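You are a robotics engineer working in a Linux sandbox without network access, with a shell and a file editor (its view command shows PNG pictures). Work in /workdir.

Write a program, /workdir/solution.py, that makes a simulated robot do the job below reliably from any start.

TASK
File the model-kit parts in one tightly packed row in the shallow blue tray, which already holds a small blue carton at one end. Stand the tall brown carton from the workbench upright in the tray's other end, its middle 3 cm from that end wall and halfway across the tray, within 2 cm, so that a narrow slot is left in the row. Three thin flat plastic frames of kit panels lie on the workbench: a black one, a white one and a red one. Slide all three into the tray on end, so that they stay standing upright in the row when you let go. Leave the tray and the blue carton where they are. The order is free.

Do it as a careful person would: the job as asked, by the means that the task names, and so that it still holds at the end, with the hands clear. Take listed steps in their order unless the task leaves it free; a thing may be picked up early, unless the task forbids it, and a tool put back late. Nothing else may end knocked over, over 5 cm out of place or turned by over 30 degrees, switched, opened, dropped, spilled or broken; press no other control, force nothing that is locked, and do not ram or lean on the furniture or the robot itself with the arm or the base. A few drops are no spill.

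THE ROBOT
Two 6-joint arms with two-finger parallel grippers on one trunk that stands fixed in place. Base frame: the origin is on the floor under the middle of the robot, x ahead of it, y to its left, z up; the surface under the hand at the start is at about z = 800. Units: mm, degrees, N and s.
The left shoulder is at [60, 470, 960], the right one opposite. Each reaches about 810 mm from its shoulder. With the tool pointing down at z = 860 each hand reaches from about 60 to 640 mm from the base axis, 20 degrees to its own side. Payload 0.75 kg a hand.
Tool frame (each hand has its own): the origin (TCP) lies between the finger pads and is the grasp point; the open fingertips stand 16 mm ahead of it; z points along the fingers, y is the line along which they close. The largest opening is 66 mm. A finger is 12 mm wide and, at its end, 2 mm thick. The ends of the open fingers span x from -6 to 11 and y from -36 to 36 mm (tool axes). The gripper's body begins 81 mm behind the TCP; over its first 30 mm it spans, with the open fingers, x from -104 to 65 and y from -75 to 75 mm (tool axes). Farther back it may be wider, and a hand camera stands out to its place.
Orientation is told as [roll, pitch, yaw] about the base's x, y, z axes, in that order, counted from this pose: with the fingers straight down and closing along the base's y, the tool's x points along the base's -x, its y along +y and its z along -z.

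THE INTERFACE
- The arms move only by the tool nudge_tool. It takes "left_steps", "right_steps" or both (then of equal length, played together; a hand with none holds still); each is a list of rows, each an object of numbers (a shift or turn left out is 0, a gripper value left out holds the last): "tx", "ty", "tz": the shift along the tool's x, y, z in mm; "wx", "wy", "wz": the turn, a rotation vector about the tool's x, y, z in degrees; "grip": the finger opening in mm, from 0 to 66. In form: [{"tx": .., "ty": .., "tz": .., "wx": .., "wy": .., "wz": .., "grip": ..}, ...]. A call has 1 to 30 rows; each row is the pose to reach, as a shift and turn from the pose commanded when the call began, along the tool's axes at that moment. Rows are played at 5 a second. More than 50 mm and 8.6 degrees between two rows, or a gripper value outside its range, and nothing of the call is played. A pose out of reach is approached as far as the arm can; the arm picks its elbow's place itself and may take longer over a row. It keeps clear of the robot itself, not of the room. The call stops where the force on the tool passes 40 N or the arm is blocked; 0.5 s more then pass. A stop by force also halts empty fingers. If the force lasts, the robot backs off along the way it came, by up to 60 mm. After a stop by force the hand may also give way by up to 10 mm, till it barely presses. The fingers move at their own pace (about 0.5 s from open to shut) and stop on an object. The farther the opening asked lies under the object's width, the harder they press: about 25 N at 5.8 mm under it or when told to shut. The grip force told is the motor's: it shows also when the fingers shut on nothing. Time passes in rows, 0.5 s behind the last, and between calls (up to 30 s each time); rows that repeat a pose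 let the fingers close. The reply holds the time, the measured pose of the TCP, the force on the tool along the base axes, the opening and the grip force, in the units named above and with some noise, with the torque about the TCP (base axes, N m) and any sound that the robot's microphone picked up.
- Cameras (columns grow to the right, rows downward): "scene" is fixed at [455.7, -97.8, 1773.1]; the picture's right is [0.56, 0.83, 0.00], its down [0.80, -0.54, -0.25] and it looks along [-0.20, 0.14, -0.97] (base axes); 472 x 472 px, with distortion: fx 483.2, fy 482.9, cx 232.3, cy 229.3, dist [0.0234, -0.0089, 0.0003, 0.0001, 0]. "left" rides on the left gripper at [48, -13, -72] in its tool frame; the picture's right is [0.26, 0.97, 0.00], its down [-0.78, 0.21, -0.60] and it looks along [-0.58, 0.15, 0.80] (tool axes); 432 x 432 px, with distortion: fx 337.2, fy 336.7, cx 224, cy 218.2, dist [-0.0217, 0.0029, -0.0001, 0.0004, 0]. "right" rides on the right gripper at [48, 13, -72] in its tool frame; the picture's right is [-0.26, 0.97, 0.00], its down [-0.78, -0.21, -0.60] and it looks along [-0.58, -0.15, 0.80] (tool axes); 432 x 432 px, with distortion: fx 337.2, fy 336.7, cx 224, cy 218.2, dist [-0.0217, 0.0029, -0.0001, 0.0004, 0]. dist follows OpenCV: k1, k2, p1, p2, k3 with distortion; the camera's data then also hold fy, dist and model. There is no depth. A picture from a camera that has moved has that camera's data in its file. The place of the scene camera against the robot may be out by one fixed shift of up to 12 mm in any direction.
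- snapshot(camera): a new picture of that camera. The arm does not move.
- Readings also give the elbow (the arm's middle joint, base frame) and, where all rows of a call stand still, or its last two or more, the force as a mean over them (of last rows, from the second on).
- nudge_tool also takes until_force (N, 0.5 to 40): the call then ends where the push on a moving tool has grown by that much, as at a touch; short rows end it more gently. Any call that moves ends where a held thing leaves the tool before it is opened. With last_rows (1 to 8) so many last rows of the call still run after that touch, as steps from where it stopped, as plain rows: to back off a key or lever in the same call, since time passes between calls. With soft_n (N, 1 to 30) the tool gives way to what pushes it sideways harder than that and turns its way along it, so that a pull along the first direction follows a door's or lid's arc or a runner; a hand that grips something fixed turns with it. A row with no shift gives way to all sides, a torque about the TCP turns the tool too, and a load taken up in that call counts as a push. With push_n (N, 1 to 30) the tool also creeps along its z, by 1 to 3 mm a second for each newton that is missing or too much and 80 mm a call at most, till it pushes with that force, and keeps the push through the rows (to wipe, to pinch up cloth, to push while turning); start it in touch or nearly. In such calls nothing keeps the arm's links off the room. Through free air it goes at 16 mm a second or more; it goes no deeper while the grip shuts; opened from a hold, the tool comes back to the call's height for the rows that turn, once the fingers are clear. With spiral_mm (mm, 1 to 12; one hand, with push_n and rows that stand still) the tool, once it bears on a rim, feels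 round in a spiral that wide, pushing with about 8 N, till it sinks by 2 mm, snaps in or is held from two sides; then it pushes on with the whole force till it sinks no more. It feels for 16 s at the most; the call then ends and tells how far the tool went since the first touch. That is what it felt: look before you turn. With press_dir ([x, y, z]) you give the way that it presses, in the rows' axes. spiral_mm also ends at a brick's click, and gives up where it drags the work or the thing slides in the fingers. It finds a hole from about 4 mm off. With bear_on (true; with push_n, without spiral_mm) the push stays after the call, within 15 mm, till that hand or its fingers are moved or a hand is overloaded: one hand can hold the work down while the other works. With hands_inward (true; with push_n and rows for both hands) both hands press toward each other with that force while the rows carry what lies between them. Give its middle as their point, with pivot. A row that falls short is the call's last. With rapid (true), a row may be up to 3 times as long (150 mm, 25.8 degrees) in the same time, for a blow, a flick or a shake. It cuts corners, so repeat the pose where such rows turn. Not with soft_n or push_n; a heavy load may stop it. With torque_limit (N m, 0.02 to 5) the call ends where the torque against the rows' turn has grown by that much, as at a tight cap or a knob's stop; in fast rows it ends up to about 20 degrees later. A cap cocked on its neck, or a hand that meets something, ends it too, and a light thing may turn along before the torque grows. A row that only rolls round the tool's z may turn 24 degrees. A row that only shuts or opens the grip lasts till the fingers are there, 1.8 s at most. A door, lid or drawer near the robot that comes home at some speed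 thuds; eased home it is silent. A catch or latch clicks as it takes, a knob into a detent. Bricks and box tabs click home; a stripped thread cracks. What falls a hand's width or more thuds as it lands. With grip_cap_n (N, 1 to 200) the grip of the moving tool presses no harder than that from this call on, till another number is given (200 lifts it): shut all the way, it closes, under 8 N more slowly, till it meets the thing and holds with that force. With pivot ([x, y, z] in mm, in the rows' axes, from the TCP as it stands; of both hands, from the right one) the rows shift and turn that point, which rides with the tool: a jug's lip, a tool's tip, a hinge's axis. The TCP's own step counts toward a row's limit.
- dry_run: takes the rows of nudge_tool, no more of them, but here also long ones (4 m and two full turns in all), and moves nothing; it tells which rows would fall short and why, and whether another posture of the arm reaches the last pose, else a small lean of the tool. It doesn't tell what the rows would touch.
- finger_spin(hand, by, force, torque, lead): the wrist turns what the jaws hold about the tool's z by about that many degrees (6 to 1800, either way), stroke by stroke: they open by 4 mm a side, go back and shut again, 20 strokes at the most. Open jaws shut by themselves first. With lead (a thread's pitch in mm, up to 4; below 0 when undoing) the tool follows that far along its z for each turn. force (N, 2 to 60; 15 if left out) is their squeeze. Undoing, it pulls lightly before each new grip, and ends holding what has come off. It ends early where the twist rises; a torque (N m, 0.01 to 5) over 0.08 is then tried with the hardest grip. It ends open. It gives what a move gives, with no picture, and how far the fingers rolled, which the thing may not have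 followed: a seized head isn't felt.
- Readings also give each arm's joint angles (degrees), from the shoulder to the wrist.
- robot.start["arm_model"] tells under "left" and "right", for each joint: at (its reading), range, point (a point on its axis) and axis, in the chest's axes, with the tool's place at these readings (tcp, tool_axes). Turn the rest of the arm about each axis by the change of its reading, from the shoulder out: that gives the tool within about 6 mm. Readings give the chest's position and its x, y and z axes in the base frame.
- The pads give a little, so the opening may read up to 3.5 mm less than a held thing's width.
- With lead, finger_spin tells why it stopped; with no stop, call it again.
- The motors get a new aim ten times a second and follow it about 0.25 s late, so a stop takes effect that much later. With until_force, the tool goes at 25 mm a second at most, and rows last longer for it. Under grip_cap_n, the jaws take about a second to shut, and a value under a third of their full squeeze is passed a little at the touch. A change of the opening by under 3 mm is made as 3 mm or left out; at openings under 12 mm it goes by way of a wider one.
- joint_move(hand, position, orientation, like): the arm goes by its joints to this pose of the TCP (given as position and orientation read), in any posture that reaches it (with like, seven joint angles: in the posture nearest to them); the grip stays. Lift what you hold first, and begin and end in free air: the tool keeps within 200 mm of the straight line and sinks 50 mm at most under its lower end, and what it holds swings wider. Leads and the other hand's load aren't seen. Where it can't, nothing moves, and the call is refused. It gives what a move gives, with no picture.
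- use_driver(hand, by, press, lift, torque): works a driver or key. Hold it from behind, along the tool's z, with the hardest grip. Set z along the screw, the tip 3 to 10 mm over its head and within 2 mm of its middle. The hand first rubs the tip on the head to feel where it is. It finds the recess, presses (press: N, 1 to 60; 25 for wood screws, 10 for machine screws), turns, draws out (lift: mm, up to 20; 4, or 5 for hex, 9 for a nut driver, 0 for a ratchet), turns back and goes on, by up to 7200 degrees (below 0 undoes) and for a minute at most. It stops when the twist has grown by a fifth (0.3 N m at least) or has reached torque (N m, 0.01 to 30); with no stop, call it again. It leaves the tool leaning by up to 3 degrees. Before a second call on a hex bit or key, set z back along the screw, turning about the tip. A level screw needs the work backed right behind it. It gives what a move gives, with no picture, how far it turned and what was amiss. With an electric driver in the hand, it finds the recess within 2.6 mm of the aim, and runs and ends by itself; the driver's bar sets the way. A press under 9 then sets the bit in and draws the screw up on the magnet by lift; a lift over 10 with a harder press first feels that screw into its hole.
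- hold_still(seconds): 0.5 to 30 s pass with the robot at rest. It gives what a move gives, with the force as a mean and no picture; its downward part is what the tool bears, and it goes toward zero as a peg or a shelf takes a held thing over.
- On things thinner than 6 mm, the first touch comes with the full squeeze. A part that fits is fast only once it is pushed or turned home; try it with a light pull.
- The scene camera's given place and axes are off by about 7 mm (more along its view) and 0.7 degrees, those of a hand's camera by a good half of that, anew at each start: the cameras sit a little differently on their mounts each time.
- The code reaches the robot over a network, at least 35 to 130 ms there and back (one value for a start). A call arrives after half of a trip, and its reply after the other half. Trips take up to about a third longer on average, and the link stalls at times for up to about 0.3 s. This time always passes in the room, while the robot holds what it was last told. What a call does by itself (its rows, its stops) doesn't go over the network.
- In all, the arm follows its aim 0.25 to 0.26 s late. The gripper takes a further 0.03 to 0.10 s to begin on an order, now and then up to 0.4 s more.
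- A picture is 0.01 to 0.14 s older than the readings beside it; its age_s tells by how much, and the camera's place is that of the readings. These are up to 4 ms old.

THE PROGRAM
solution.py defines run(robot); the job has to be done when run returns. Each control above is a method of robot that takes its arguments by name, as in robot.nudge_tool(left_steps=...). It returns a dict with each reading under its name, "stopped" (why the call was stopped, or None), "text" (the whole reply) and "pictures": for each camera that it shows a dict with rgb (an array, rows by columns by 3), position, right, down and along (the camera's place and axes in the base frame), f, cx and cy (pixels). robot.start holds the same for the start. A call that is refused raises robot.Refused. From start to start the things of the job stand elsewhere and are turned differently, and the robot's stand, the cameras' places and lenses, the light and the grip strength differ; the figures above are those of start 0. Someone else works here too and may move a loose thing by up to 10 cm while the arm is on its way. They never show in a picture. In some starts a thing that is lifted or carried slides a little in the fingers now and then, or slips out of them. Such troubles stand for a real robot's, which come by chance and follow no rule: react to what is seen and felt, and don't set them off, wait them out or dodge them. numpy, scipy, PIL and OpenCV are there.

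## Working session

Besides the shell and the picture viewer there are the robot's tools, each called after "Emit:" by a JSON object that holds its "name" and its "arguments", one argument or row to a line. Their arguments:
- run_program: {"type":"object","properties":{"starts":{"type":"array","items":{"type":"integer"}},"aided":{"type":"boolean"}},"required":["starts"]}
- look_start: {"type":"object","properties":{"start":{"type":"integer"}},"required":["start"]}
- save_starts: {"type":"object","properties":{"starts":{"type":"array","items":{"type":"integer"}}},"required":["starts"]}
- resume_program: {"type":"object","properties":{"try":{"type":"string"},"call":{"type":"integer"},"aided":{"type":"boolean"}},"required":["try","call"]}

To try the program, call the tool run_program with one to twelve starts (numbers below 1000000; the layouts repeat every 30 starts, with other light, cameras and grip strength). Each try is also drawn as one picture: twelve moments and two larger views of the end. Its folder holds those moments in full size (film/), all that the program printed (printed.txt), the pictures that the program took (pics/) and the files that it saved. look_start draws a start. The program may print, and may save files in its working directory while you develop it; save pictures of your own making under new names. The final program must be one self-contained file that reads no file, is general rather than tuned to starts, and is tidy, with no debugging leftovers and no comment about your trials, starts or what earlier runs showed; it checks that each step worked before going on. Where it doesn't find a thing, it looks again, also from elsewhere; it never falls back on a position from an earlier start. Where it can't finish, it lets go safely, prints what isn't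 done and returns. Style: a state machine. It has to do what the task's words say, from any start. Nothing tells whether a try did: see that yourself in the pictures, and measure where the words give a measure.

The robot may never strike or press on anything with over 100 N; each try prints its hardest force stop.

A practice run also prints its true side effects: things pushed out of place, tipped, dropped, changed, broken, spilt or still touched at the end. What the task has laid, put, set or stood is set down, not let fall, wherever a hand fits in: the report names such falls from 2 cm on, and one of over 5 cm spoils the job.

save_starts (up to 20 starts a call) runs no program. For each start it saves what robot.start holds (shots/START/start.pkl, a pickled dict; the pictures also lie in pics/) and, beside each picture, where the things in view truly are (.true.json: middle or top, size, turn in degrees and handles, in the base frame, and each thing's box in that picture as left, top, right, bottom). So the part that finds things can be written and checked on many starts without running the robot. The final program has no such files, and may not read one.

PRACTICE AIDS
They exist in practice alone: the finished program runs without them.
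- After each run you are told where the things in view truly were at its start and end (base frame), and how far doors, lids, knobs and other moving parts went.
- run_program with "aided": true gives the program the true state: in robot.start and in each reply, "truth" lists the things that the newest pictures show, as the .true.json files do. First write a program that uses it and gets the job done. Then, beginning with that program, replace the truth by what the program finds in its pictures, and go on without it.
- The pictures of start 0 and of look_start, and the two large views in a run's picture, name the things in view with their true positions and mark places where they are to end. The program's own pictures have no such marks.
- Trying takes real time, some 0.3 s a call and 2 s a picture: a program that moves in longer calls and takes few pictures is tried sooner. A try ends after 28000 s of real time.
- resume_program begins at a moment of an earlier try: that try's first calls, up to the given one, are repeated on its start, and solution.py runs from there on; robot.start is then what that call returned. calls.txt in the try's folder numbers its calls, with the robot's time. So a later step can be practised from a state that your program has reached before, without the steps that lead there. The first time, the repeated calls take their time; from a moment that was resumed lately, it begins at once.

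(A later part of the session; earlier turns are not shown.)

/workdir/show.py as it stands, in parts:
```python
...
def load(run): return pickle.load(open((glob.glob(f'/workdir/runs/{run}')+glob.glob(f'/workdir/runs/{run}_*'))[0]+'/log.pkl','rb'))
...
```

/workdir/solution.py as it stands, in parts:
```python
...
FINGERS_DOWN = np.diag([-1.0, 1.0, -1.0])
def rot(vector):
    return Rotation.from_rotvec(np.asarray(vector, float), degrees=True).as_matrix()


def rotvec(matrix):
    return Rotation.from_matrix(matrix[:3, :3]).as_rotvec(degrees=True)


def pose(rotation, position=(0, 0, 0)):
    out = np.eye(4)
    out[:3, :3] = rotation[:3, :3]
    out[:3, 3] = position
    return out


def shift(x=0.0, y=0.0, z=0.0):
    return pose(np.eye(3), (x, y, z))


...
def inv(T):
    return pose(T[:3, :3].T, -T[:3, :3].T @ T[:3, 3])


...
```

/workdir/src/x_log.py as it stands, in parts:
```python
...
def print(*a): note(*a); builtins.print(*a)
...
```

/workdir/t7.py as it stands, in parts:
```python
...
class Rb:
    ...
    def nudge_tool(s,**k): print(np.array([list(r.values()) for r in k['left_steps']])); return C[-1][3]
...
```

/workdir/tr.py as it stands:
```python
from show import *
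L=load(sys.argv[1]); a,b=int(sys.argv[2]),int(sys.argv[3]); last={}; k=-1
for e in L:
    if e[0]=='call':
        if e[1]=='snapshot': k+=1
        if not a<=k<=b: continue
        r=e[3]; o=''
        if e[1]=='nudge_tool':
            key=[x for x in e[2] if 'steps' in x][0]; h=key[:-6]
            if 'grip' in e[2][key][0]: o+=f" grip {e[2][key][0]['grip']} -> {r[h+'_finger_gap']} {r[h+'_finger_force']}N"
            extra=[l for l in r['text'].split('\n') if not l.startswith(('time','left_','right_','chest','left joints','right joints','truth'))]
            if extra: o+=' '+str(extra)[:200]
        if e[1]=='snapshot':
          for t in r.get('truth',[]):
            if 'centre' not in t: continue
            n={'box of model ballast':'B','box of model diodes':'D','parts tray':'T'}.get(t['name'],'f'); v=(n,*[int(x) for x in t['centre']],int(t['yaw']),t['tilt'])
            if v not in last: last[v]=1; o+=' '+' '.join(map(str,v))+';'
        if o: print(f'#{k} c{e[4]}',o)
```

Emit:
{"name": "run_program", "arguments": {
  "starts": [0,9],
  "aided": true
}}

```text
start 0: the program ran to its end; ended at 450 s after 298 calls; force stops 0; side effects: none; picture: runs/009_start0/film.png
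truly, at the start (base frame, mm): box of model ballast middle [413.0, 262.0, 845.0], turned 0.0 degrees; sprue of kit panels middle [405.0, -192.0, 801.0], turned 55.0 degrees; helping-hands stand middle [650.0, 86.0, 851.0], turned -91.0 degrees; sprue of kit panels middle [274.0, 143.0, 801.0], turned -66.0 degrees; sprue of kit panels middle [328.0, 344.0, 801.0], turned -77.0 degrees; box of model diodes middle [400.0, -30.0, 839.0], turned -90.0 degrees; parts tray middle [400.0, 0.0, 812.0], turned -90.0 degrees; notched model roof middle [570.0, 350.0, 810.0], turned -84.0 degrees; small craft mat middle [554.0, -72.0, 803.0], turned -90.0 degrees; magnifier middle [569.0, 85.0, 856.0], turned to -0.2 degrees (shut -5.0, open 95.0); spare clamp pin middle [629.0, 169.0, 851.0], turned to -0.0 degrees (shut -50.0, open 50.0); spare-clamp wing nut middle [639.0, 169.0, 863.0], turned to -0.0 degrees (shut -180.0, open 90.0); clip wing nut middle [647.0, 37.0, 895.0], turned to 0.0 degrees (shut -180.0, open 90.0); stand cross bar middle [650.0, 97.0, 876.0], turned to -0.0 degrees (shut -60.0, open 60.0); model entrance steps middle [530.0, 510.0, 806.0], turned -86.0 degrees; clip arm middle [664.0, 26.0, 921.0], turned to -0.0 degrees (shut -60.0, open 60.0)
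truly, at the end (base frame, mm): box of model ballast middle [403.0, 37.0, 849.0], turned 0.0 degrees; helping-hands stand middle [650.0, 86.0, 851.0], turned -91.0 degrees; sprue of kit panels middle [405.0, 8.0, 849.0], turned -180.0 degrees; sprue of kit panels middle [407.0, 10.0, 895.0], turned 175.0 degrees; model wall panel middle [410.0, -700.0, 801.0], turned -90.0 degrees; sponge middle [290.0, -780.0, 816.0]; wire spool middle [609.0, -679.0, 815.0], turned 60.0 degrees; model platform panel middle [410.0, -860.0, 801.0], turned -90.0 degrees; art brush middle [500.0, -820.0, 805.0], turned -92.0 degrees; notched model roof middle [570.0, 350.0, 810.0], turned -84.0 degrees; art brush middle [530.0, -820.0, 805.0], turned -87.0 degrees
truly, parts that move: magnifier turns from -5 (shut) to 95 (open) degrees: -0.2 at the start, -0.2 to -0.2 on the way, -0.2 at the end; spare clamp pin turns from -50 (shut) to 50 (open) degrees: -0 at the start, -0 to -0 on the way, -0 at the end; spare-clamp wing nut turns from -180 (shut) to 90 (open) degrees: -0 at the start, -0 to -0 on the way, -0 at the end; clip wing nut turns from -180 (shut) to 90 (open) degrees: 0 at the start, 0 to 0 on the way, 0 at the end; stand cross bar turns from -60 (shut) to 60 (open) degrees: -0 at the start, -0 to -0 on the way, -0 at the end; clip arm turns from -60 (shut) to 60 (open) degrees: -0 at the start, -0 to -0 on the way, -0 at the end; crocodile clip turns from 0 (shut) to 26 (open) degrees: -0.1 at the start, -0.1 to -0.1 on the way, -0.1 at the end; pliers handle turns from 0 (shut) to 50 (open) degrees: 34 at the start, 34 to 34 on the way, 34 at the end
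GRASP: the left camera does not see the brown one where it was
FILE_FRAME: the right arm stopped short: stopped in row 6 (right hand): the held thing left the tool; the commanded pose is now the measured one
FILE_FRAME: the right arm stopped short: stopped in row 6 (right hand): the held thing left the tool; the commanded pose is now the measured one
Not in the row: red

start 9: the program ran to its end; ended at 206 s after 89 calls; force stops 0; side effects: none; picture: runs/009_start9/film.png
truly, at the start (base frame, mm): box of model ballast middle [459.0, 51.0, 845.0], turned 0.0 degrees; parts tray top [450.0, -100.0, 804.0], turned -90.0 degrees; sprue of kit panels middle [443.0, -300.0, 801.0], turned -132.0 degrees; helping-hands stand middle [700.0, -14.0, 851.0], turned -92.0 degrees; sprue of kit panels middle [357.0, 48.0, 801.0], turned 15.0 degrees; sprue of kit panels middle [400.0, 194.0, 801.0], turned 143.0 degrees; cotton rag middle [403.0, 778.0, 801.0], its own corners [[296.0, 875.0, 801.0], [304.0, 677.0, 801.0], [503.0, 685.0, 801.0], [495.0, 882.0, 801.0]], 100% lying open; wire spool middle [592.0, 730.0, 815.0], turned -90.0 degrees; wire spool middle [580.0, 666.0, 815.0], turned 10.0 degrees; wire spool middle [621.0, 801.0, 815.0], turned -40.0 degrees; box of model diodes middle [450.0, -130.0, 839.0], turned -90.0 degrees; parts tray middle [450.0, -100.0, 812.0], turned -90.0 degrees; soldering iron cord middle [701.0, 630.0, 805.0]; small craft mat middle [604.0, -172.0, 803.0], turned -90.0 degrees; magnifier middle [619.0, -16.0, 856.0], turned to -0.2 degrees (shut -5.0, open 95.0); fume fan switch middle [811.0, 720.0, 817.0], turned to -12.0 degrees (shut -12.0, open 12.0)
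truly, at the end (base frame, mm): box of model ballast middle [459.0, 51.0, 845.0], turned 0.0 degrees; parts tray top [450.0, -100.0, 804.0], turned -90.0 degrees; sprue of kit panels middle [443.0, -300.0, 801.0], turned -132.0 degrees; helping-hands stand middle [700.0, -14.0, 851.0], turned -92.0 degrees; sprue of kit panels middle [357.0, 48.0, 801.0], turned 15.0 degrees; sprue of kit panels middle [400.0, 194.0, 801.0], turned 143.0 degrees; box of model diodes middle [450.0, -130.0, 839.0], turned -90.0 degrees; parts tray middle [450.0, -100.0, 812.0], turned -90.0 degrees; small craft mat middle [604.0, -172.0, 803.0], turned -90.0 degrees; magnifier middle [619.0, -16.0, 856.0], turned to -0.2 degrees (shut -5.0, open 95.0); yellow strip lead middle [714.0, -201.0, 881.0]; clip wing nut middle [697.0, -63.0, 895.0], turned to 0.0 degrees (shut -180.0, open 90.0); clip arm middle [714.0, -74.0, 921.0], turned to -0.0 degrees (shut -60.0, open 60.0); magnifier wing nut middle [675.0, -20.0, 886.0], turned to 0.0 degrees (shut -180.0, open 90.0); blue strip lead middle [704.0, -139.0, 846.0]; wired light strip middle [726.0, -82.0, 947.0], turned -97.0 degrees
truly, parts that move: magnifier turns from -5 (shut) to 95 (open) degrees: -0.2 at the start, -0.2 to -0.2 on the way, -0.2 at the end; fume fan switch turns from -12 (shut) to 12 (open) degrees: -12 at the start, -12 to -12 on the way, -12 at the end; pliers handle turns from 0 (shut) to 50 (open) degrees: 34 at the start, 34 to 34 on the way, 34 at the end; clip wing nut turns from -180 (shut) to 90 (open) degrees: 0 at the start, 0 to 0 on the way, 0 at the end; clip arm turns from -60 (shut) to 60 (open) degrees: -0 at the start, -0 to -0 on the way, -0 at the end; magnifier wing nut turns from -180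 (shut) to 90 (open) degrees: 0 at the start, 0 to 0 on the way, 0 at the end; spare-clamp wing nut turns from -180 (shut) to 90 (open) degrees: -0 at the start, -0 to -0 on the way, -0 at the end; spare clamp pin turns from -50 (shut) to 50 (open) degrees: -0 at the start, -0 to -0 on the way, -0 at the end
GRASP: the left camera does not see the brown one where it was
GRASP: the left camera does not see the brown one where it was
GRASP: the left camera does not see the brown one where it was
GRASP: the left camera does not see the brown one where it was
GRASP: the left camera does not see the brown one where it was
GRASP: the left camera does not see the brown one where it was
Not in the row: brown, white, red, black
```

```bash
cd /workdir && python3 show.py 009_start0 t12: | grep -v miss | cut -c1-200; python3 tr.py 009_start0 12 199 | grep -v grip | cut -c1-100| tr '\n' ' '; python3 show.py 009_start9 t:8 | cut -c1-200; python3 show.py 009_start9 1:8 0.62; cp m1.png m2.png
```

```text
#12 c50 <blue 0.91 0.76> | [-0.3 -1.3 1. ] <brown 0.70 0.70> | carton [-1. -2.5 33.6 0.5 0.2 0. ] [-9.9 20.1 -3.7]
#13 c53 <blue 0.91 0.75> | [-0.4 -1.3 0.7] <brown 0.64 0.73> | carton [0.9 -4.5 26.5 0. -0. -0.2] [2.2 -4.1 6.3]
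#14 c56 <blue 0.88 0.73> | [-0.4 -1.7 0.7] <brown 0.65 0.78> | carton [1.1 -4.6 14.7 -0.1 -0. -0.4] [2. -4.6 5.9]
#15 c61 <blue 0.90 0.74> | [-2.9 -2.2 0.7] <brown 0.61 0.75> | carton [1.6 3.7 -2.4 -0. 0.2 -0. ] [1.9 -8.5 12.3]
#16 c68 <blue 0.89 0.74> | [-2.7 -2.1 0.9] <brown 0.85 0.87> | carton [1.2 1.2 0. 0.3 0.1 0. ] [12.3 2.4 5.2] | SURVEY
#17 c71 | white [269 143 24] 1.00 0.85 | red [324 344 13] 1.00 0.95 | black [402 -193 145] 1.00 0.93 | PLAN | step black right FILE_FRAME 0.97 29 None | GRASP
#18 c75 <black 0.95 0.86> | [-0.1 1.2 -4.9] [-1.2 -4.3 0.2]
#21 c86 <black 0.77 0.89> | [-0.1 -4.5 1.4] | touch [-2.8 0.6 0.6 -0.3 1.4 0. ] 1.55 [2.1 0.3 8.3]
#22 c90 <black 0.73 0.94> | hold [4. -0.3 -0.6 0.1 -1.6 0. ] 54.30 | FILE_FRAME
#23 c95 <black 0.70 0.97> | hold [3.8 -0.1 -0.5 -0. -1.4 0. ] 54.30 <blue 0.86 0.80> | [0.6 4.5 -1.9] [-1.7 -1.7 0.5] | foot [-4.9 -9.9 117.8 2.2 2.5 2.1] [14.9 10.7 -3.6]
#24 c100 <black 0.71 0.97> | hold [3.5 -0.1 -0.4 0. -1.2 0.1] 54.30 <blue 0.97 0.94> | [-1.7 -0.9 0.9] | foot [-0.1 -8.8 85.2 0.2 0. -0.3] [2.9 0.3 -7.2]
#25 c104 <black 0.73 0.98> | hold [3.7 -0.1 -0.4 0. -1.5 0. ] 54.30 <blue 0.95 0.93> | [-1.7 0.8 1. ] | foot [1.3 11.2 83. -1.3 -0.3 0.1] [2.8 -0.8 5.8]
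#26 c107 <black 0.72 0.98> | hold [3.5 -0.1 -0. 0.1 -1.8 0.1] 54.30 <blue 0.91 0.95> | [-1.3 -0.6 6.2] | foot [2. 8.9 66.5 0.1 0.2 0.2] [0.7 2.1 5.4]
#27 c110 <black 0.76 0.95> | hold [3.2 -0.1 -0.1 0.1 -1.4 -0. ] 54.30 <blue 0.97 0.97> | [-0.8 0.1 4.9] | foot [1.4 10.5 32.8 0.1 0.2 -0.4] [2.4 -1. 5. ]
#28 c113 <black 0.83 0.93> | hold [3.5 -0. 0. -0.1 -1.9 -0.1] 54.30 <blue 0.96 0.98> | [-0.8 -0.5 2.2] | foot [2.1 9.6 9.6 -0.5 -0.4 -0.2] [3. 0.6 5.7]
#29 c116 <black 0.67 0.93> | hold [2.7 -0.1 1. 0.2 -3.4 -0. ] 54.30 <blue 0.96 0.99> | [-0.6 -0.6 2.6] | foot [-1.5 9. 4.1 -1.6 0.1 0. ] [-1.2 0.4 5.3]
#30 c121 <blue 0.87 0.94> | [-0.8 -1.4 2.4] <black 0.79 0.90> | filed [-1.5 11.2 4.6 0.3 0. -0. ] | SURVEY
#31 c124 | white [270 143 24] 1.00 0.85 | red [324 344 13] 1.00 0.95 | PLAN | step white left LAY_DOWN 0.93 0 [314 180 59] | GRASP
#32 c128 <white 0.92 0.98> | [-1.9 1.7 1. ] [-8.3 -1.1 0.8]
#35 c137 <white 0.92 0.92> | [-7.2 -0.6 0.5] | touch [0.5 0.2 0.8 0.1 -0.2 -0.1] 0.74 [2.8 -3.2 5.9]
#36 c141 <white 0.92 0.96> | hold [-0.4 0.1 0. 0. 0.3 0.2] 54.30 | LAY_DOWN
#37 c144 <white 0.92 0.93> | hold [-0.4 0.1 0.1 -0. 0.3 0.2] 54.30 | down [-1.4 -1.3 0.4 -0.5 0.2 -0. ] | SURVEY
#38 c155 | white [316 178 59] 1.00 0.88 | red [324 344 13] 1.00 0.94 | PLAN | step white right FILE_FRAME 0.97 29 None | GRASP
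#39 c160 <white 0.92 0.94> | [0.5 2.4 -4.4] [-0.7 -5.6 -5.8]
#42 c171 <white 0.88 0.85> | [-0.5 -5.9 -5.9] | touch [-0.4 0. 0.7 0.3 -0.2 0.2] 0.62 [-0.9 2.7 7.5]
#43 c175 <white 0.86 0.94> | hold [1.7 0.2 -0.3 0.6 0.5 0.1] 54.30 | FILE_FRAME STOP 176 stopped in row 6 (right hand): the held thing left the tool; the commanded pose is now the measured one | FILE_
#44 c181 | white [310 174 60] 1.00 0.84 | red [324 344 13] 1.00 0.95 | PLAN | step white right FILE_FRAME 0.97 29 None | GRASP
#45 c185 <white 0.88 0.98> | [0.3 1.6 -4.5] [-1.8 -5.1 -6.3]
#48 c195 <white 0.88 0.84> | [-0.5 -5.7 -6.1] | touch [-0. 0.3 0.4 -0.1 0.1 -0. ] 0.45 [-0.2 -0.3 5.7]
#49 c199 <white 0.88 0.96> | hold [0.3 -0.7 -0.2 0.2 0. -1.2] 54.30 | FILE_FRAME
#50 c203 <white 0.78 0.89> | hold [0.6 -0.7 -1.5 -0.1 1.4 -1. ] 54.30 <blue 0.94 0.84> | [-0.6 4.4 -2.7] [-0.7 1.8 -0.3] | foot [0.1 -6. 124.8 0.7 1.8 1.7] [12.9 12.7 -2.1]
#51 c208 <white 0.78 0.89> | hold [4.4 -0.1 -1.3 0.2 1.2 -0.1] 54.30 <blue 0.95 0.93> | [-0.3 2.5 0.4] | foot [2.5 -9.3 83.5 -0.2 -1.1 -0.7] [3.1 -0.3 -7.1]
#52 c214 <white 0.81 0.87> | hold [4. -0.2 -0.7 0.2 0.7 -0.1] 54.30 <blue 0.94 0.91> | [-0.3 1.5 0.2] | foot [2.4 5.7 83.8 -0.4 -0.1 -0.4] [2.2 0.6 -8.9]
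#53 c217 <white 0.83 0.75> | hold [4. -0.2 -0.6 0.1 0.7 -0.1] 54.30 <blue 0.97 0.93> | [0.2 2.1 0.8] | foot [-0.1 8.5 62.1 -0.3 0. -0.1] [2.6 0.1 5.7]
#54 c220 <white 0.86 0.59> | hold [0.9 -0.2 1.3 -0.1 -1.5 -0.2] 54.30 <blue 0.97 0.96> | [0.5 1.1 1.3] | foot [1.3 3.4 38.1 -2.2 0.1 0.4] [1.4 0.6 4.9]
#55 c223 <white 0.92 0.31> | hold [1.1 -0.3 1.3 -0.3 -1.8 -0.6] 54.30 <blue 0.97 0.96> | [1. 0.3 2.2] | foot [-0.3 7.7 12. 0.1 0.5 0.3] [-2. -2. 4.]
#56 c226 <white 0.87 0.23> | hold [0.9 -0.2 1.3 -0.1 -1.5 -0.2] 54.30 <blue 0.96 0.97> | [1.3 -0.1 2.8] | foot [2.7 7.4 5.2 0.5 -0.3 -0.2] [2.8 0.6 4.8]
#57 c231 <blue 0.86 0.94> | [0.3 -2. 5.7] <white 0.73 0.63> | filed [2.4 10.5 10.2 8.1 0.1 -0.6] | SURVEY
#58 c234 | red [324 344 13] 1.00 0.96 | PLAN | step red left LAY_DOWN 0.84 0 [314 180 59] | GRASP
#59 c237 <red 0.91 1.00> | [-2.3 0.4 1.2] [-6.6 -2.4 0.2]
#62 c246 <red 0.92 1.00> | [-6. -0.8 -0.1] | touch [-0.4 1.1 0.1 0.3 0.3 0.1] 0.13 [3. -0.8 11.3]
#63 c250 <red 0.92 1.00> | hold [0.3 0.1 0.2 -0.1 -0.3 0.2] 54.30 | LAY_DOWN
#64 c253 <red 0.92 1.00> | hold [0.3 0.1 -0. -0.1 0.3 0.1] 54.30 | down [-0.7 2.9 0.2 0.7 0. -0.1] | SURVEY
#65 c262 | red [311 180 59] 0.99 0.92 | PLAN | step red right FILE_FRAME 0.97 29 None | GRASP
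#66 c266 <red 0.90 1.00> | [0.5 2.1 -4. ] [-0.2 -6.2 -5.7]
#69 c276 <red 0.86 1.00> | [-0. -6.4 -5.6] | touch [0.6 0.4 0.9 0. -0.3 0.2] 0.66 [4.4 13.7 9.6]
#70 c280 <red 0.78 1.00> | hold [0. -0.1 -0.9 -0.1 0. -0.1] 54.30 | FILE_FRAME
#71 c284 <red 0.77 0.99> | hold [0.4 -0.1 -1.1 0.1 -0.1 -0. ] 54.30 <blue 0.92 0.80> | [-0.3 4.4 -2.8] [-0.9 0.9 -0.8] | foot [-4.2 -7.1 123. -0.5 1.9 1.2] [14.4 12.4 -2.8]
#72 c288 <red 0.78 0.95> | hold [0.5 -0. -1.1 0.1 -0.3 0. ] 54.30 <blue 0.91 0.93> | [-0.5 0.5 0.8] | foot [1.3 -11. 83.6 -0.1 -0.4 0.1] [12.4 10.2 -3.9]
#73 c292 <red 0.82 0.99> | hold [-0. -0.1 -0.7 -0. -0.3 -0. ] 54.30 <blue 0.94 0.92> | [-0.2 -0.8 0.9] | foot [1.4 5.2 84.9 0.4 -0.5 0.2] [2.7 -0.1 6.4] STOP 293 stopped in row 6 (right hand): the hel
#74 c298 | PLAN | Not in the row: red
#12 c50  B 399 31 885 0 0; f 405 -192 801 55 0; f 274 143 801 -66 0; f 328 344 801 -77 0; D 400 -30  #13 c53  B 401 30 878 0 0; #14 c56  B 401 30 866 0 0; #15 c61  B 403 38 849 0 0; D 402 -29 839 -90 0; T 402 1 812 -90 0; #22 c90  f 405 -194 827 56 1; #23 c95  f 399 -11 965 -178 92; #24 c100  f 402 -8 932 180 90; #25 c104  f 403 11 930 -180 90; #26 c107  f 404 9 908 -180 90; #27 c110  f 404 10 876 180 90; #28 c113  f 404 10 856 -180 90; #29 c116  f 400 11 849 -179 90; #30 c121  f 400 11 849 -180 90; #36 c141  f 273 142 831 -66 0; #37 c144  f 321 181 831 -30 1; #38 c155  f 320 178 801 -30 0; #43 c175  f 323 179 828 -30 1; #43 c176  ['stopped in row 6 (right hand): the held thing left the tool; the commanded pose is now t #44 c181  f 314 175 801 -30 0; #49 c199  f 313 177 829 -31 0; #50 c203  f 404 -7 972 -178 91; #51 c208  f 404 -10 929 180 91; #52 c214  f 404 6 929 180 90; #53 c217  f 402 8 908 -180 90; #54 c220  f 402 11 849 -180 90; f 403 5 883 -179 88; #55 c223  f 402 8 857 -180 90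; #56 c226  f 404 7 849 180 90; #57 c231  f 405 4 849 180 94; #63 c250  f 326 344 825 -77 1; #64 c253  f 317 183 829 -30 2; #65 c262  f 315 181 801 -31 0; #70 c280  f 315 185 833 -30 0; #71 c284  f 400 -7 971 -179 90; #72 c288  f 403 -11 931 -180 91; #73 c292  f 405 8 849 -180 90; f 403 5 931 -180 90; #73 c293  ['stopped in row 6 (right hand): the held thing left the tool; the commanded pose is now t #74 c298  B 403 37 849 0 0; f 407 10 895 175 0; #0 c3 | white [362 44 106] 1.00 0.89 | red [403 192 53] 0.98 0.99 | black [453 -303 138] 1.00 0.57 | tray [457 -101 1] 0.87 0.74 | brown [465 49 0] 0.87 0.46 | INSPECT
#1 c7 <blue 0.95 0.87> | [3.4 1.2 -4.6] [21.9 -10. 12.4] | PLAN | step brown left STAND_CARTON 0.80 65 [435 -54 1] | GRASP
#2 c10 <blue 0.93 0.84> | [3.3 1.1 -4.6] [-0.5 1.7 12.3]
#3 c14 <brown 0.90 0.17> | GRASP: the left camera does not see the brown one where it was | RECOVER | SURVEY
#4 c21 | white [340 54 105] 1.00 0.90 | red [382 202 53] 0.98 0.99 | black [431 -293 138] 1.00 0.57 | brown [443 59 0] 0.87 0.46 | PLAN | step brown left STAND_CARTON 0.80 65 [435 -54 1] | GRASP
#5 c25 <blue 0.94 0.84> | [3.3 1.2 -4.8] [-0.2 -0.9 12.2]
#6 c29 <brown 0.96 0.20> | GRASP: the left camera does not see the brown one where it was | RECOVER | SURVEY
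#7 c36 | white [340 54 105] 1.00 0.90 | red [382 202 53] 0.97 0.99 | black [431 -293 138] 1.00 0.57 | brown [443 60 0] 0.87 0.46 | PLAN | step brown left STAND_CARTON 0.80 65 [435 -55 1] | GRASP
```

View /workdir/m2.png

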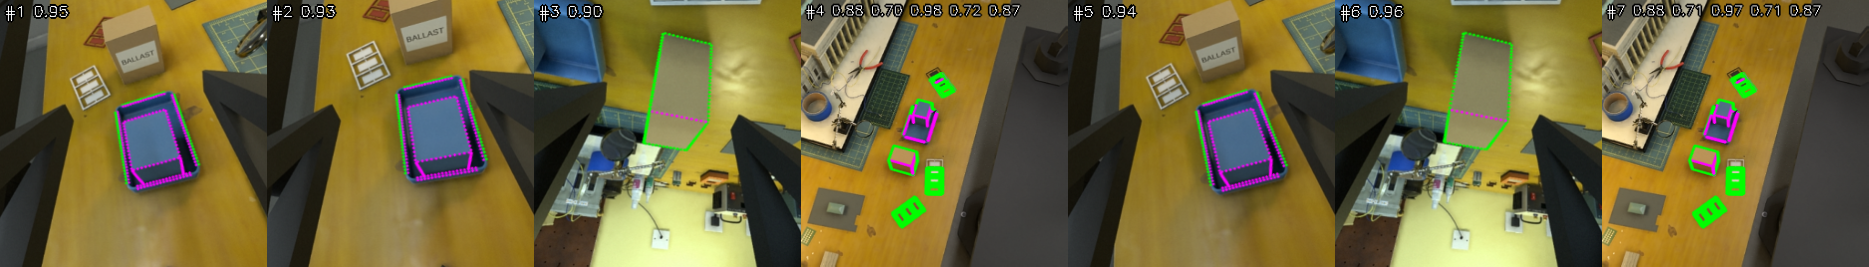

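```bash
cd /workdir && cat > cl.py <<'E'
from show import *
L=load(sys.argv[1]); h=sys.argv[2]; ids=eval('np.r_['+sys.argv[3]+']')
for e in L:
    if e[0]=='call' and e[4] in ids and h+'_position' in e[3]:
        r=e[3]; print(e[4],e[1][:5],len(e[2].get(h+'_steps',[])),r['time'],r[h+'_position'],r[h+'_orientation'],r[h+'_force'],r[h+'_finger_gap'],r[h+'_finger_force'],[l for l in r['text'].split('\n') if 'sound' in l or 'heard' in l])
E
python3 cl.py 009_start0 right 173:178,289:296; python3 show.py 009_start0 43,52,53,54,57,72,73,74 1.05
```

```text
173 nudge 5 265.1 [299.1, 147.5, 849.6] [-1.7, -31.1, 65.2] [-0.8, 0.9, -9.0] 54.3 9.6 []
174 hold_ 0 266.2 [299.1, 147.5, 849.7] [-1.7, -31.1, 65.2] [-0.5, 1.6, -9.3] 54.3 9.3 []
176 nudge 20 269.6 [292.8, 145.7, 895.0] [15.7, -29.4, 43.9] [-7.5, -16.1, -3.5] 24.2 0.2 []
177 nudge 2 270.7 [293.5, 145.5, 895.2] [15.4, -29.7, 44.1] [-4.1, -10.3, -2.3] 66.0 0.0 []
289 nudge 3 435.3 [401.7, -11.4, 971.3] [9.4, 59.9, -79.5] [-10.4, -11.6, 1.5] 54.3 9.0 []
290 nudge 1 436.1 [400.6, -10.6, 969.2] [9.7, 59.9, -79.1] [2.5, -0.8, 5.3] 54.3 8.8 []
291 hold_ 0 437.1 [400.6, -10.6, 969.2] [9.7, 59.9, -79.1] [2.7, -0.1, 6.4] 54.3 8.9 []
293 nudge 6 440.2 [401.0, -7.5, 947.6] [9.3, 59.8, -79.8] [-1.0, 0.3, 0.8] 38.9 0.1 []
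294 nudge 2 441.6 [401.1, -7.4, 947.8] [9.4, 59.9, -79.7] [-0.5, -0.9, 0.7] 66.0 0.2 []
295 nudge 7 443.6 [401.4, -8.4, 996.6] [11.2, 60.2, -78.4] [0.9, 2.1, -9.0] 66.0 0.0 []
```

View /workdir/m1.png

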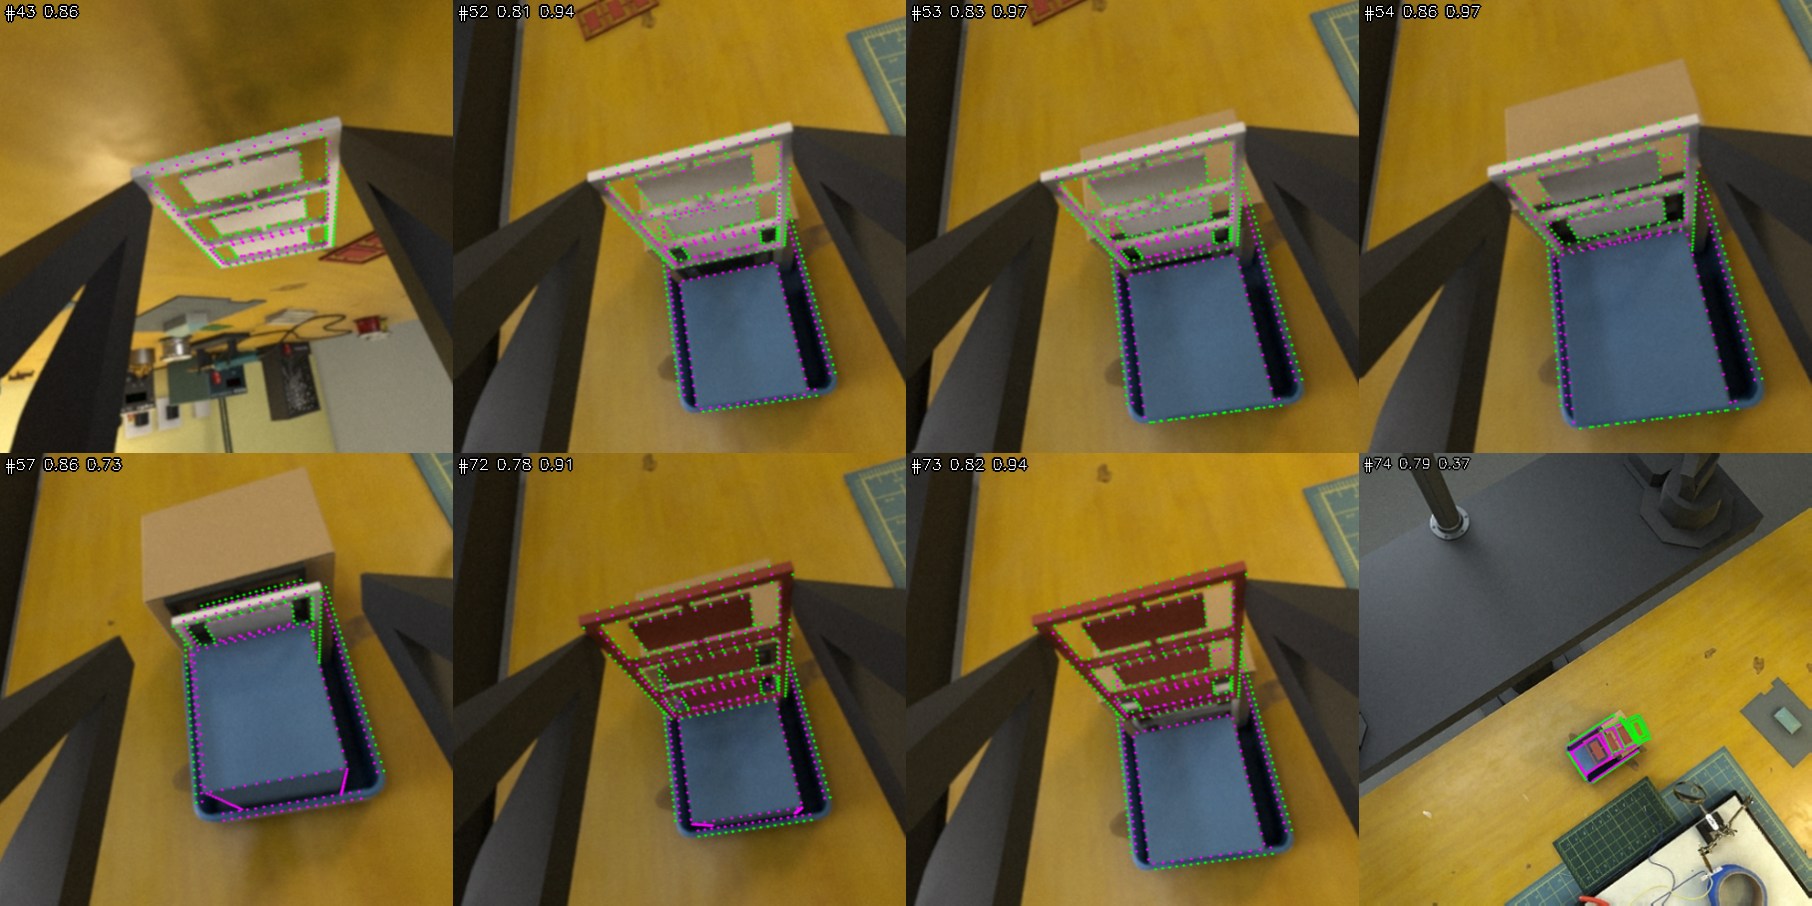

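```bash
cd /workdir && cat > src/exp5.py <<'E'
def tr(robot,r):
    t=robot.snapshot(camera='right')['truth']
    print(r['right_position'][1:],r['right_force'][1:],r['right_finger_gap'],[(x['name'][-2:],*map(int,x['centre']),int(x['yaw']),x['tilt']) for x in t if 'centre' in x and any(w in x['name'] for w in ('ballast','sprue'))])
def run(robot):
    last=np.eye(4)
    for row in ROWS:
        T=pose(rot([row[k] for k in ('wx','wy','wz')]),[row[k] for k in ('tx','ty','tz')]); c=inv(last)@T; last=T
        r=robot.nudge_tool(right_steps=[dict(zip(("tx", "ty", "tz", "wx", "wy", "wz"), map(float, (*c[:3, 3], *rotvec(c)))))]); tr(robot,r)
E
(cat src/a_*.py; python3 -c "
from show import *
print('ROWS=',[e for e in load('009_start0') if e[0]=='call' and e[4]==293][0][2]['right_steps'])"; cat src/exp5.py) > solution.py
```

```text
(no output)
```

Emit:
{"name": "resume_program", "arguments": {
  "try": "009_start0",
  "call": 292,
  "aided": true
}}

```text
start 0: the program ran to its end; ended at 442 s after 12 calls; force stops 0; side effects: sprue red is still touched; picture: runs/010_start0/film.png
truly, at the start (base frame, mm): box of model ballast middle [413.0, 262.0, 845.0], turned 0.0 degrees; sprue of kit panels middle [405.0, -192.0, 801.0], turned 55.0 degrees; helping-hands stand middle [650.0, 86.0, 851.0], turned -91.0 degrees; sprue of kit panels middle [274.0, 143.0, 801.0], turned -66.0 degrees; sprue of kit panels middle [328.0, 344.0, 801.0], turned -77.0 degrees; box of model diodes middle [400.0, -30.0, 839.0], turned -90.0 degrees; parts tray middle [400.0, 0.0, 812.0], turned -90.0 degrees; notched model roof middle [570.0, 350.0, 810.0], turned -84.0 degrees; small craft mat middle [554.0, -72.0, 803.0], turned -90.0 degrees; magnifier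 middle [569.0, 85.0, 856.0], turned to -0.2 degrees (shut -5.0, open 95.0); spare clamp pin middle [629.0, 169.0, 851.0], turned to -0.0 degrees (shut -50.0, open 50.0); spare-clamp wing nut middle [639.0, 169.0, 863.0], turned to -0.0 degrees (shut -180.0, open 90.0); clip wing nut middle [647.0, 37.0, 895.0], turned to 0.0 degrees (shut -180.0, open 90.0); stand cross bar middle [650.0, 97.0, 876.0], turned to -0.0 degrees (shut -60.0, open 60.0); model entrance steps middle [530.0, 510.0, 806.0], turned -86.0 degrees; clip arm middle [664.0, 26.0, 921.0], turned to -0.0 degrees (shut -60.0, open 60.0)
truly, at the end (base frame, mm): box of model ballast middle [403.0, 38.0, 849.0], turned 0.0 degrees; sprue of kit panels middle [402.0, 11.0, 849.0], turned -180.0 degrees; helping-hands stand middle [650.0, 86.0, 851.0], turned -91.0 degrees; sprue of kit panels middle [405.0, 8.0, 849.0], turned -180.0 degrees; sprue of kit panels middle [403.0, -4.0, 916.0], turned -180.0 degrees; box of model diodes middle [403.0, -30.0, 839.0], turned -89.0 degrees; parts tray middle [402.0, 1.0, 812.0], turned -90.0 degrees; magnifier middle [569.0, 85.0, 856.0], turned to -0.2 degrees (shut -5.0, open 95.0); small craft mat middle [554.0, -72.0, 803.0], turned -90.0 degrees; clip arm middle [664.0, 26.0, 921.0], turned to -0.0 degrees (shut -60.0, open 60.0); blue strip lead middle [654.0, -38.0, 846.0]; wired light strip middle [676.0, 18.0, 947.0], turned -97.0 degrees; stand cross bar middle [650.0, 97.0, 876.0], turned to -0.0 degrees (shut -60.0, open 60.0); yellow strip lead middle [665.0, -101.0, 881.0]; bar wing nut middle [663.0, 104.0, 879.0], turned to -0.0 degrees (shut -180.0, open 90.0); spare clamp pin middle [629.0, 169.0, 851.0], turned to -0.0 degrees (shut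 -50.0, open 50.0)
truly, parts that move: magnifier turns from -5 (shut) to 95 (open) degrees: -0.2 at the start, -0.2 to -0.2 on the way, -0.2 at the end; spare clamp pin turns from -50 (shut) to 50 (open) degrees: -0 at the start, -0 to -0 on the way, -0 at the end; spare-clamp wing nut turns from -180 (shut) to 90 (open) degrees: -0 at the start, -0 to -0 on the way, -0 at the end; clip wing nut turns from -180 (shut) to 90 (open) degrees: 0 at the start, 0 to 0 on the way, 0 at the end; stand cross bar turns from -60 (shut) to 60 (open) degrees: -0 at the start, -0 to -0 on the way, -0 at the end; clip arm turns from -60 (shut) to 60 (open) degrees: -0 at the start, -0 to -0 on the way, -0 at the end; crocodile clip turns from 0 (shut) to 26 (open) degrees: -0.1 at the start, -0.1 to -0.1 on the way, -0.1 at the end; pliers handle turns from 0 (shut) to 50 (open) degrees: 34 at the start, 34 to 34 on the way, 34 at the end
[-9.7, 968.8] [-4.4, 7.5] 54.3 [('st', 403, 38, 849, 0, 0), ('ls', 402, 11, 849, -180, 90), ('ls', 405, 8, 849, -180, 90), ('ls', 403, 6, 931, -180, 89)]
[-8.6, 968.4] [-0.8, 8.6] 54.3 [('st', 403, 38, 849, 0, 0), ('ls', 402, 11, 849, -180, 90), ('ls', 405, 8, 849, -180, 90), ('ls', 403, 6, 931, -180, 89)]
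[-7.7, 968.3] [-0.3, 10.8] 54.3 [('st', 403, 38, 849, 0, 0), ('ls', 402, 11, 849, -180, 90), ('ls', 405, 8, 849, -180, 90), ('ls', 403, 7, 931, -180, 88)]
[-8.7, 955.4] [-0.2, 4.8] 54.6 [('st', 403, 38, 849, 0, 0), ('ls', 402, 11, 849, -180, 90), ('ls', 405, 8, 849, -180, 90), ('ls', 403, -5, 920, -180, 70)]
[-8.2, 953.1] [-0.8, 7.6] 54.3 [('st', 403, 38, 849, 0, 0), ('ls', 402, 11, 849, -180, 90), ('ls', 405, 8, 849, -180, 90), ('ls', 403, -4, 917, -180, 71)]
[-7.6, 952.9] [0.2, 8.5] 54.3 [('st', 403, 38, 849, 0, 0), ('ls', 402, 11, 849, -180, 90), ('ls', 405, 8, 849, -180, 90), ('ls', 403, -4, 916, -180, 71)]
```

```bash
cd /workdir && cat > src/exp5.py <<'E'
def tr(robot,r,tag):
    t=robot.snapshot(camera='right')['truth']
    print(tag,r['right_position'][1:],r['right_force'][2],[(*map(int,x['centre'][1:]),x['tilt']) for x in t if 'centre' in x and any(w in x['name'] for w in ('sprue',))][1:])
def step(robot,c,tag,n=1):
    r=robot.nudge_tool(right_steps=[dict(zip(("tx", "ty", "tz", "wx", "wy", "wz"), map(float, np.r_[c[:3, 3],rotvec(c)]*(k+1)/n))) for k in range(n)]); tr(robot,r,tag)
def run(robot):
    R=Rotation.from_euler('xyz',robot.start['right_orientation'],degrees=True).as_matrix()@FINGERS_DOWN
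    B=lambda *v: shift(*R.T@np.array(v,float))
    print([np.round(R@[row[k] for k in ('tx','ty','tz')],1).tolist() for row in ROWS])
    for k in range(4): step(robot,B(0,0,-3),'dn')
    for k in range(8): step(robot,B(0,0,-8),'dn8',4)
E
(cat src/a_*.py; python3 -c "
from show import *
print('ROWS=',[e for e in load('009_start0') if e[0]=='call' and e[4]==293][0][2]['right_steps'])"; cat src/exp5.py) > solution.py
```

```text
(no output)
```

Emit:
{"name": "resume_program", "arguments": {
  "try": "009_start0",
  "call": 292,
  "aided": true
}}

```text
start 0: the program ran to its end; ended at 452 s after 24 calls; force stops 0; side effects: box ballast is still touched; sprue red is still touched; picture: runs/011_start0/film.png
truly, at the start (base frame, mm): box of model ballast middle [413.0, 262.0, 845.0], turned 0.0 degrees; sprue of kit panels middle [405.0, -192.0, 801.0], turned 55.0 degrees; helping-hands stand middle [650.0, 86.0, 851.0], turned -91.0 degrees; sprue of kit panels middle [274.0, 143.0, 801.0], turned -66.0 degrees; sprue of kit panels middle [328.0, 344.0, 801.0], turned -77.0 degrees; box of model diodes middle [400.0, -30.0, 839.0], turned -90.0 degrees; parts tray middle [400.0, 0.0, 812.0], turned -90.0 degrees; notched model roof middle [570.0, 350.0, 810.0], turned -84.0 degrees; small craft mat middle [554.0, -72.0, 803.0], turned -90.0 degrees; magnifier middle [569.0, 85.0, 856.0], turned to -0.2 degrees (shut -5.0, open 95.0); spare clamp pin middle [629.0, 169.0, 851.0], turned to -0.0 degrees (shut -50.0, open 50.0); spare-clamp wing nut middle [639.0, 169.0, 863.0], turned to -0.0 degrees (shut -180.0, open 90.0); clip wing nut middle [647.0, 37.0, 895.0], turned to 0.0 degrees (shut -180.0, open 90.0); stand cross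 bar middle [650.0, 97.0, 876.0], turned to -0.0 degrees (shut -60.0, open 60.0); model entrance steps middle [530.0, 510.0, 806.0], turned -86.0 degrees; clip arm middle [664.0, 26.0, 921.0], turned to -0.0 degrees (shut -60.0, open 60.0)
truly, at the end (base frame, mm): box of model ballast middle [403.0, 12.0, 848.0], turned 0.0 degrees; sprue of kit panels middle [401.0, -15.0, 849.0], turned -180.0 degrees; helping-hands stand middle [650.0, 86.0, 851.0], turned -91.0 degrees; sprue of kit panels middle [405.0, -19.0, 849.0], turned -180.0 degrees; sprue of kit panels middle [403.0, -20.0, 895.0], turned -180.0 degrees; box of model diodes middle [403.0, -57.0, 839.0], turned -90.0 degrees; parts tray middle [402.0, -25.0, 812.0], turned -90.0 degrees; small craft mat middle [554.0, -72.0, 803.0], turned -90.0 degrees; magnifier middle [569.0, 85.0, 856.0], turned to -0.2 degrees (shut -5.0, open 95.0); blue strip lead middle [654.0, -38.0, 846.0]; clip arm middle [664.0, 26.0, 921.0], turned to -0.0 degrees (shut -60.0, open 60.0); stand cross bar middle [650.0, 97.0, 876.0], turned to -0.0 degrees (shut -60.0, open 60.0); yellow strip lead middle [665.0, -101.0, 881.0]; wired light strip middle [676.0, 18.0, 947.0], turned -97.0 degrees; bar wing nut middle [663.0, 104.0, 879.0], turned to -0.0 degrees (shut -180.0, open 90.0); spare clamp pin middle [629.0, 169.0, 851.0], turned to -0.0 degrees (shut -50.0, open 50.0)
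truly, parts that move: magnifier turns from -5 (shut) to 95 (open) degrees: -0.2 at the start, -0.2 to -0.2 on the way, -0.2 at the end; spare clamp pin turns from -50 (shut) to 50 (open) degrees: -0 at the start, -0 to -0 on the way, -0 at the end; spare-clamp wing nut turns from -180 (shut) to 90 (open) degrees: -0 at the start, -0 to -0 on the way, -0 at the end; clip wing nut turns from -180 (shut) to 90 (open) degrees: 0 at the start, 0 to 0 on the way, 0 at the end; stand cross bar turns from -60 (shut) to 60 (open) degrees: -0 at the start, -0 to -0 on the way, -0 at the end; clip arm turns from -60 (shut) to 60 (open) degrees: -0 at the start, -0 to -0 on the way, -0 at the end; bar wing nut turns from -180 (shut) to 90 (open) degrees: -0 at the start, -0 to -0 on the way, -0 at the end
[[0.5, 0.2, -2.9], [0.4, 0.4, -6.7], [0.3, 0.6, -10.1], [0.2, 0.9, -14.8], [0.1, 1.1, -18.6], [0.2, 1.4, -21.3]]
dn [-9.8, 969.0] 6.5 [(8, 849, 90), (6, 931, 90)]
dn [-9.4, 968.7] 7.6 [(8, 849, 90), (6, 931, 89)]
dn [-8.6, 968.7] 9.1 [(8, 849, 90), (6, 931, 89)]
dn [-8.2, 968.4] 10.8 [(8, 849, 90), (7, 931, 88)]
dn8 [-9.0, 950.9] 6.4 [(8, 849, 90), (-5, 916, 70)]
dn8 [-7.1, 949.3] 9.5 [(8, 849, 90), (-4, 916, 68)]
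dn8 [-6.9, 936.8] 7.2 [(-14, 849, 97), (-10, 910, 52)]
dn8 [-7.2, 926.9] 6.4 [(-20, 849, 93), (-15, 904, 40)]
dn8 [-8.2, 917.6] 6.7 [(-18, 849, 90), (-18, 898, 30)]
dn8 [-8.0, 909.9] 6.9 [(-19, 849, 91), (-20, 896, 17)]
dn8 [-8.3, 903.3] 5.8 [(-20, 849, 92), (-21, 896, 2)]
dn8 [-6.9, 902.2] 11.3 [(-19, 849, 92), (-20, 895, 0)]
```

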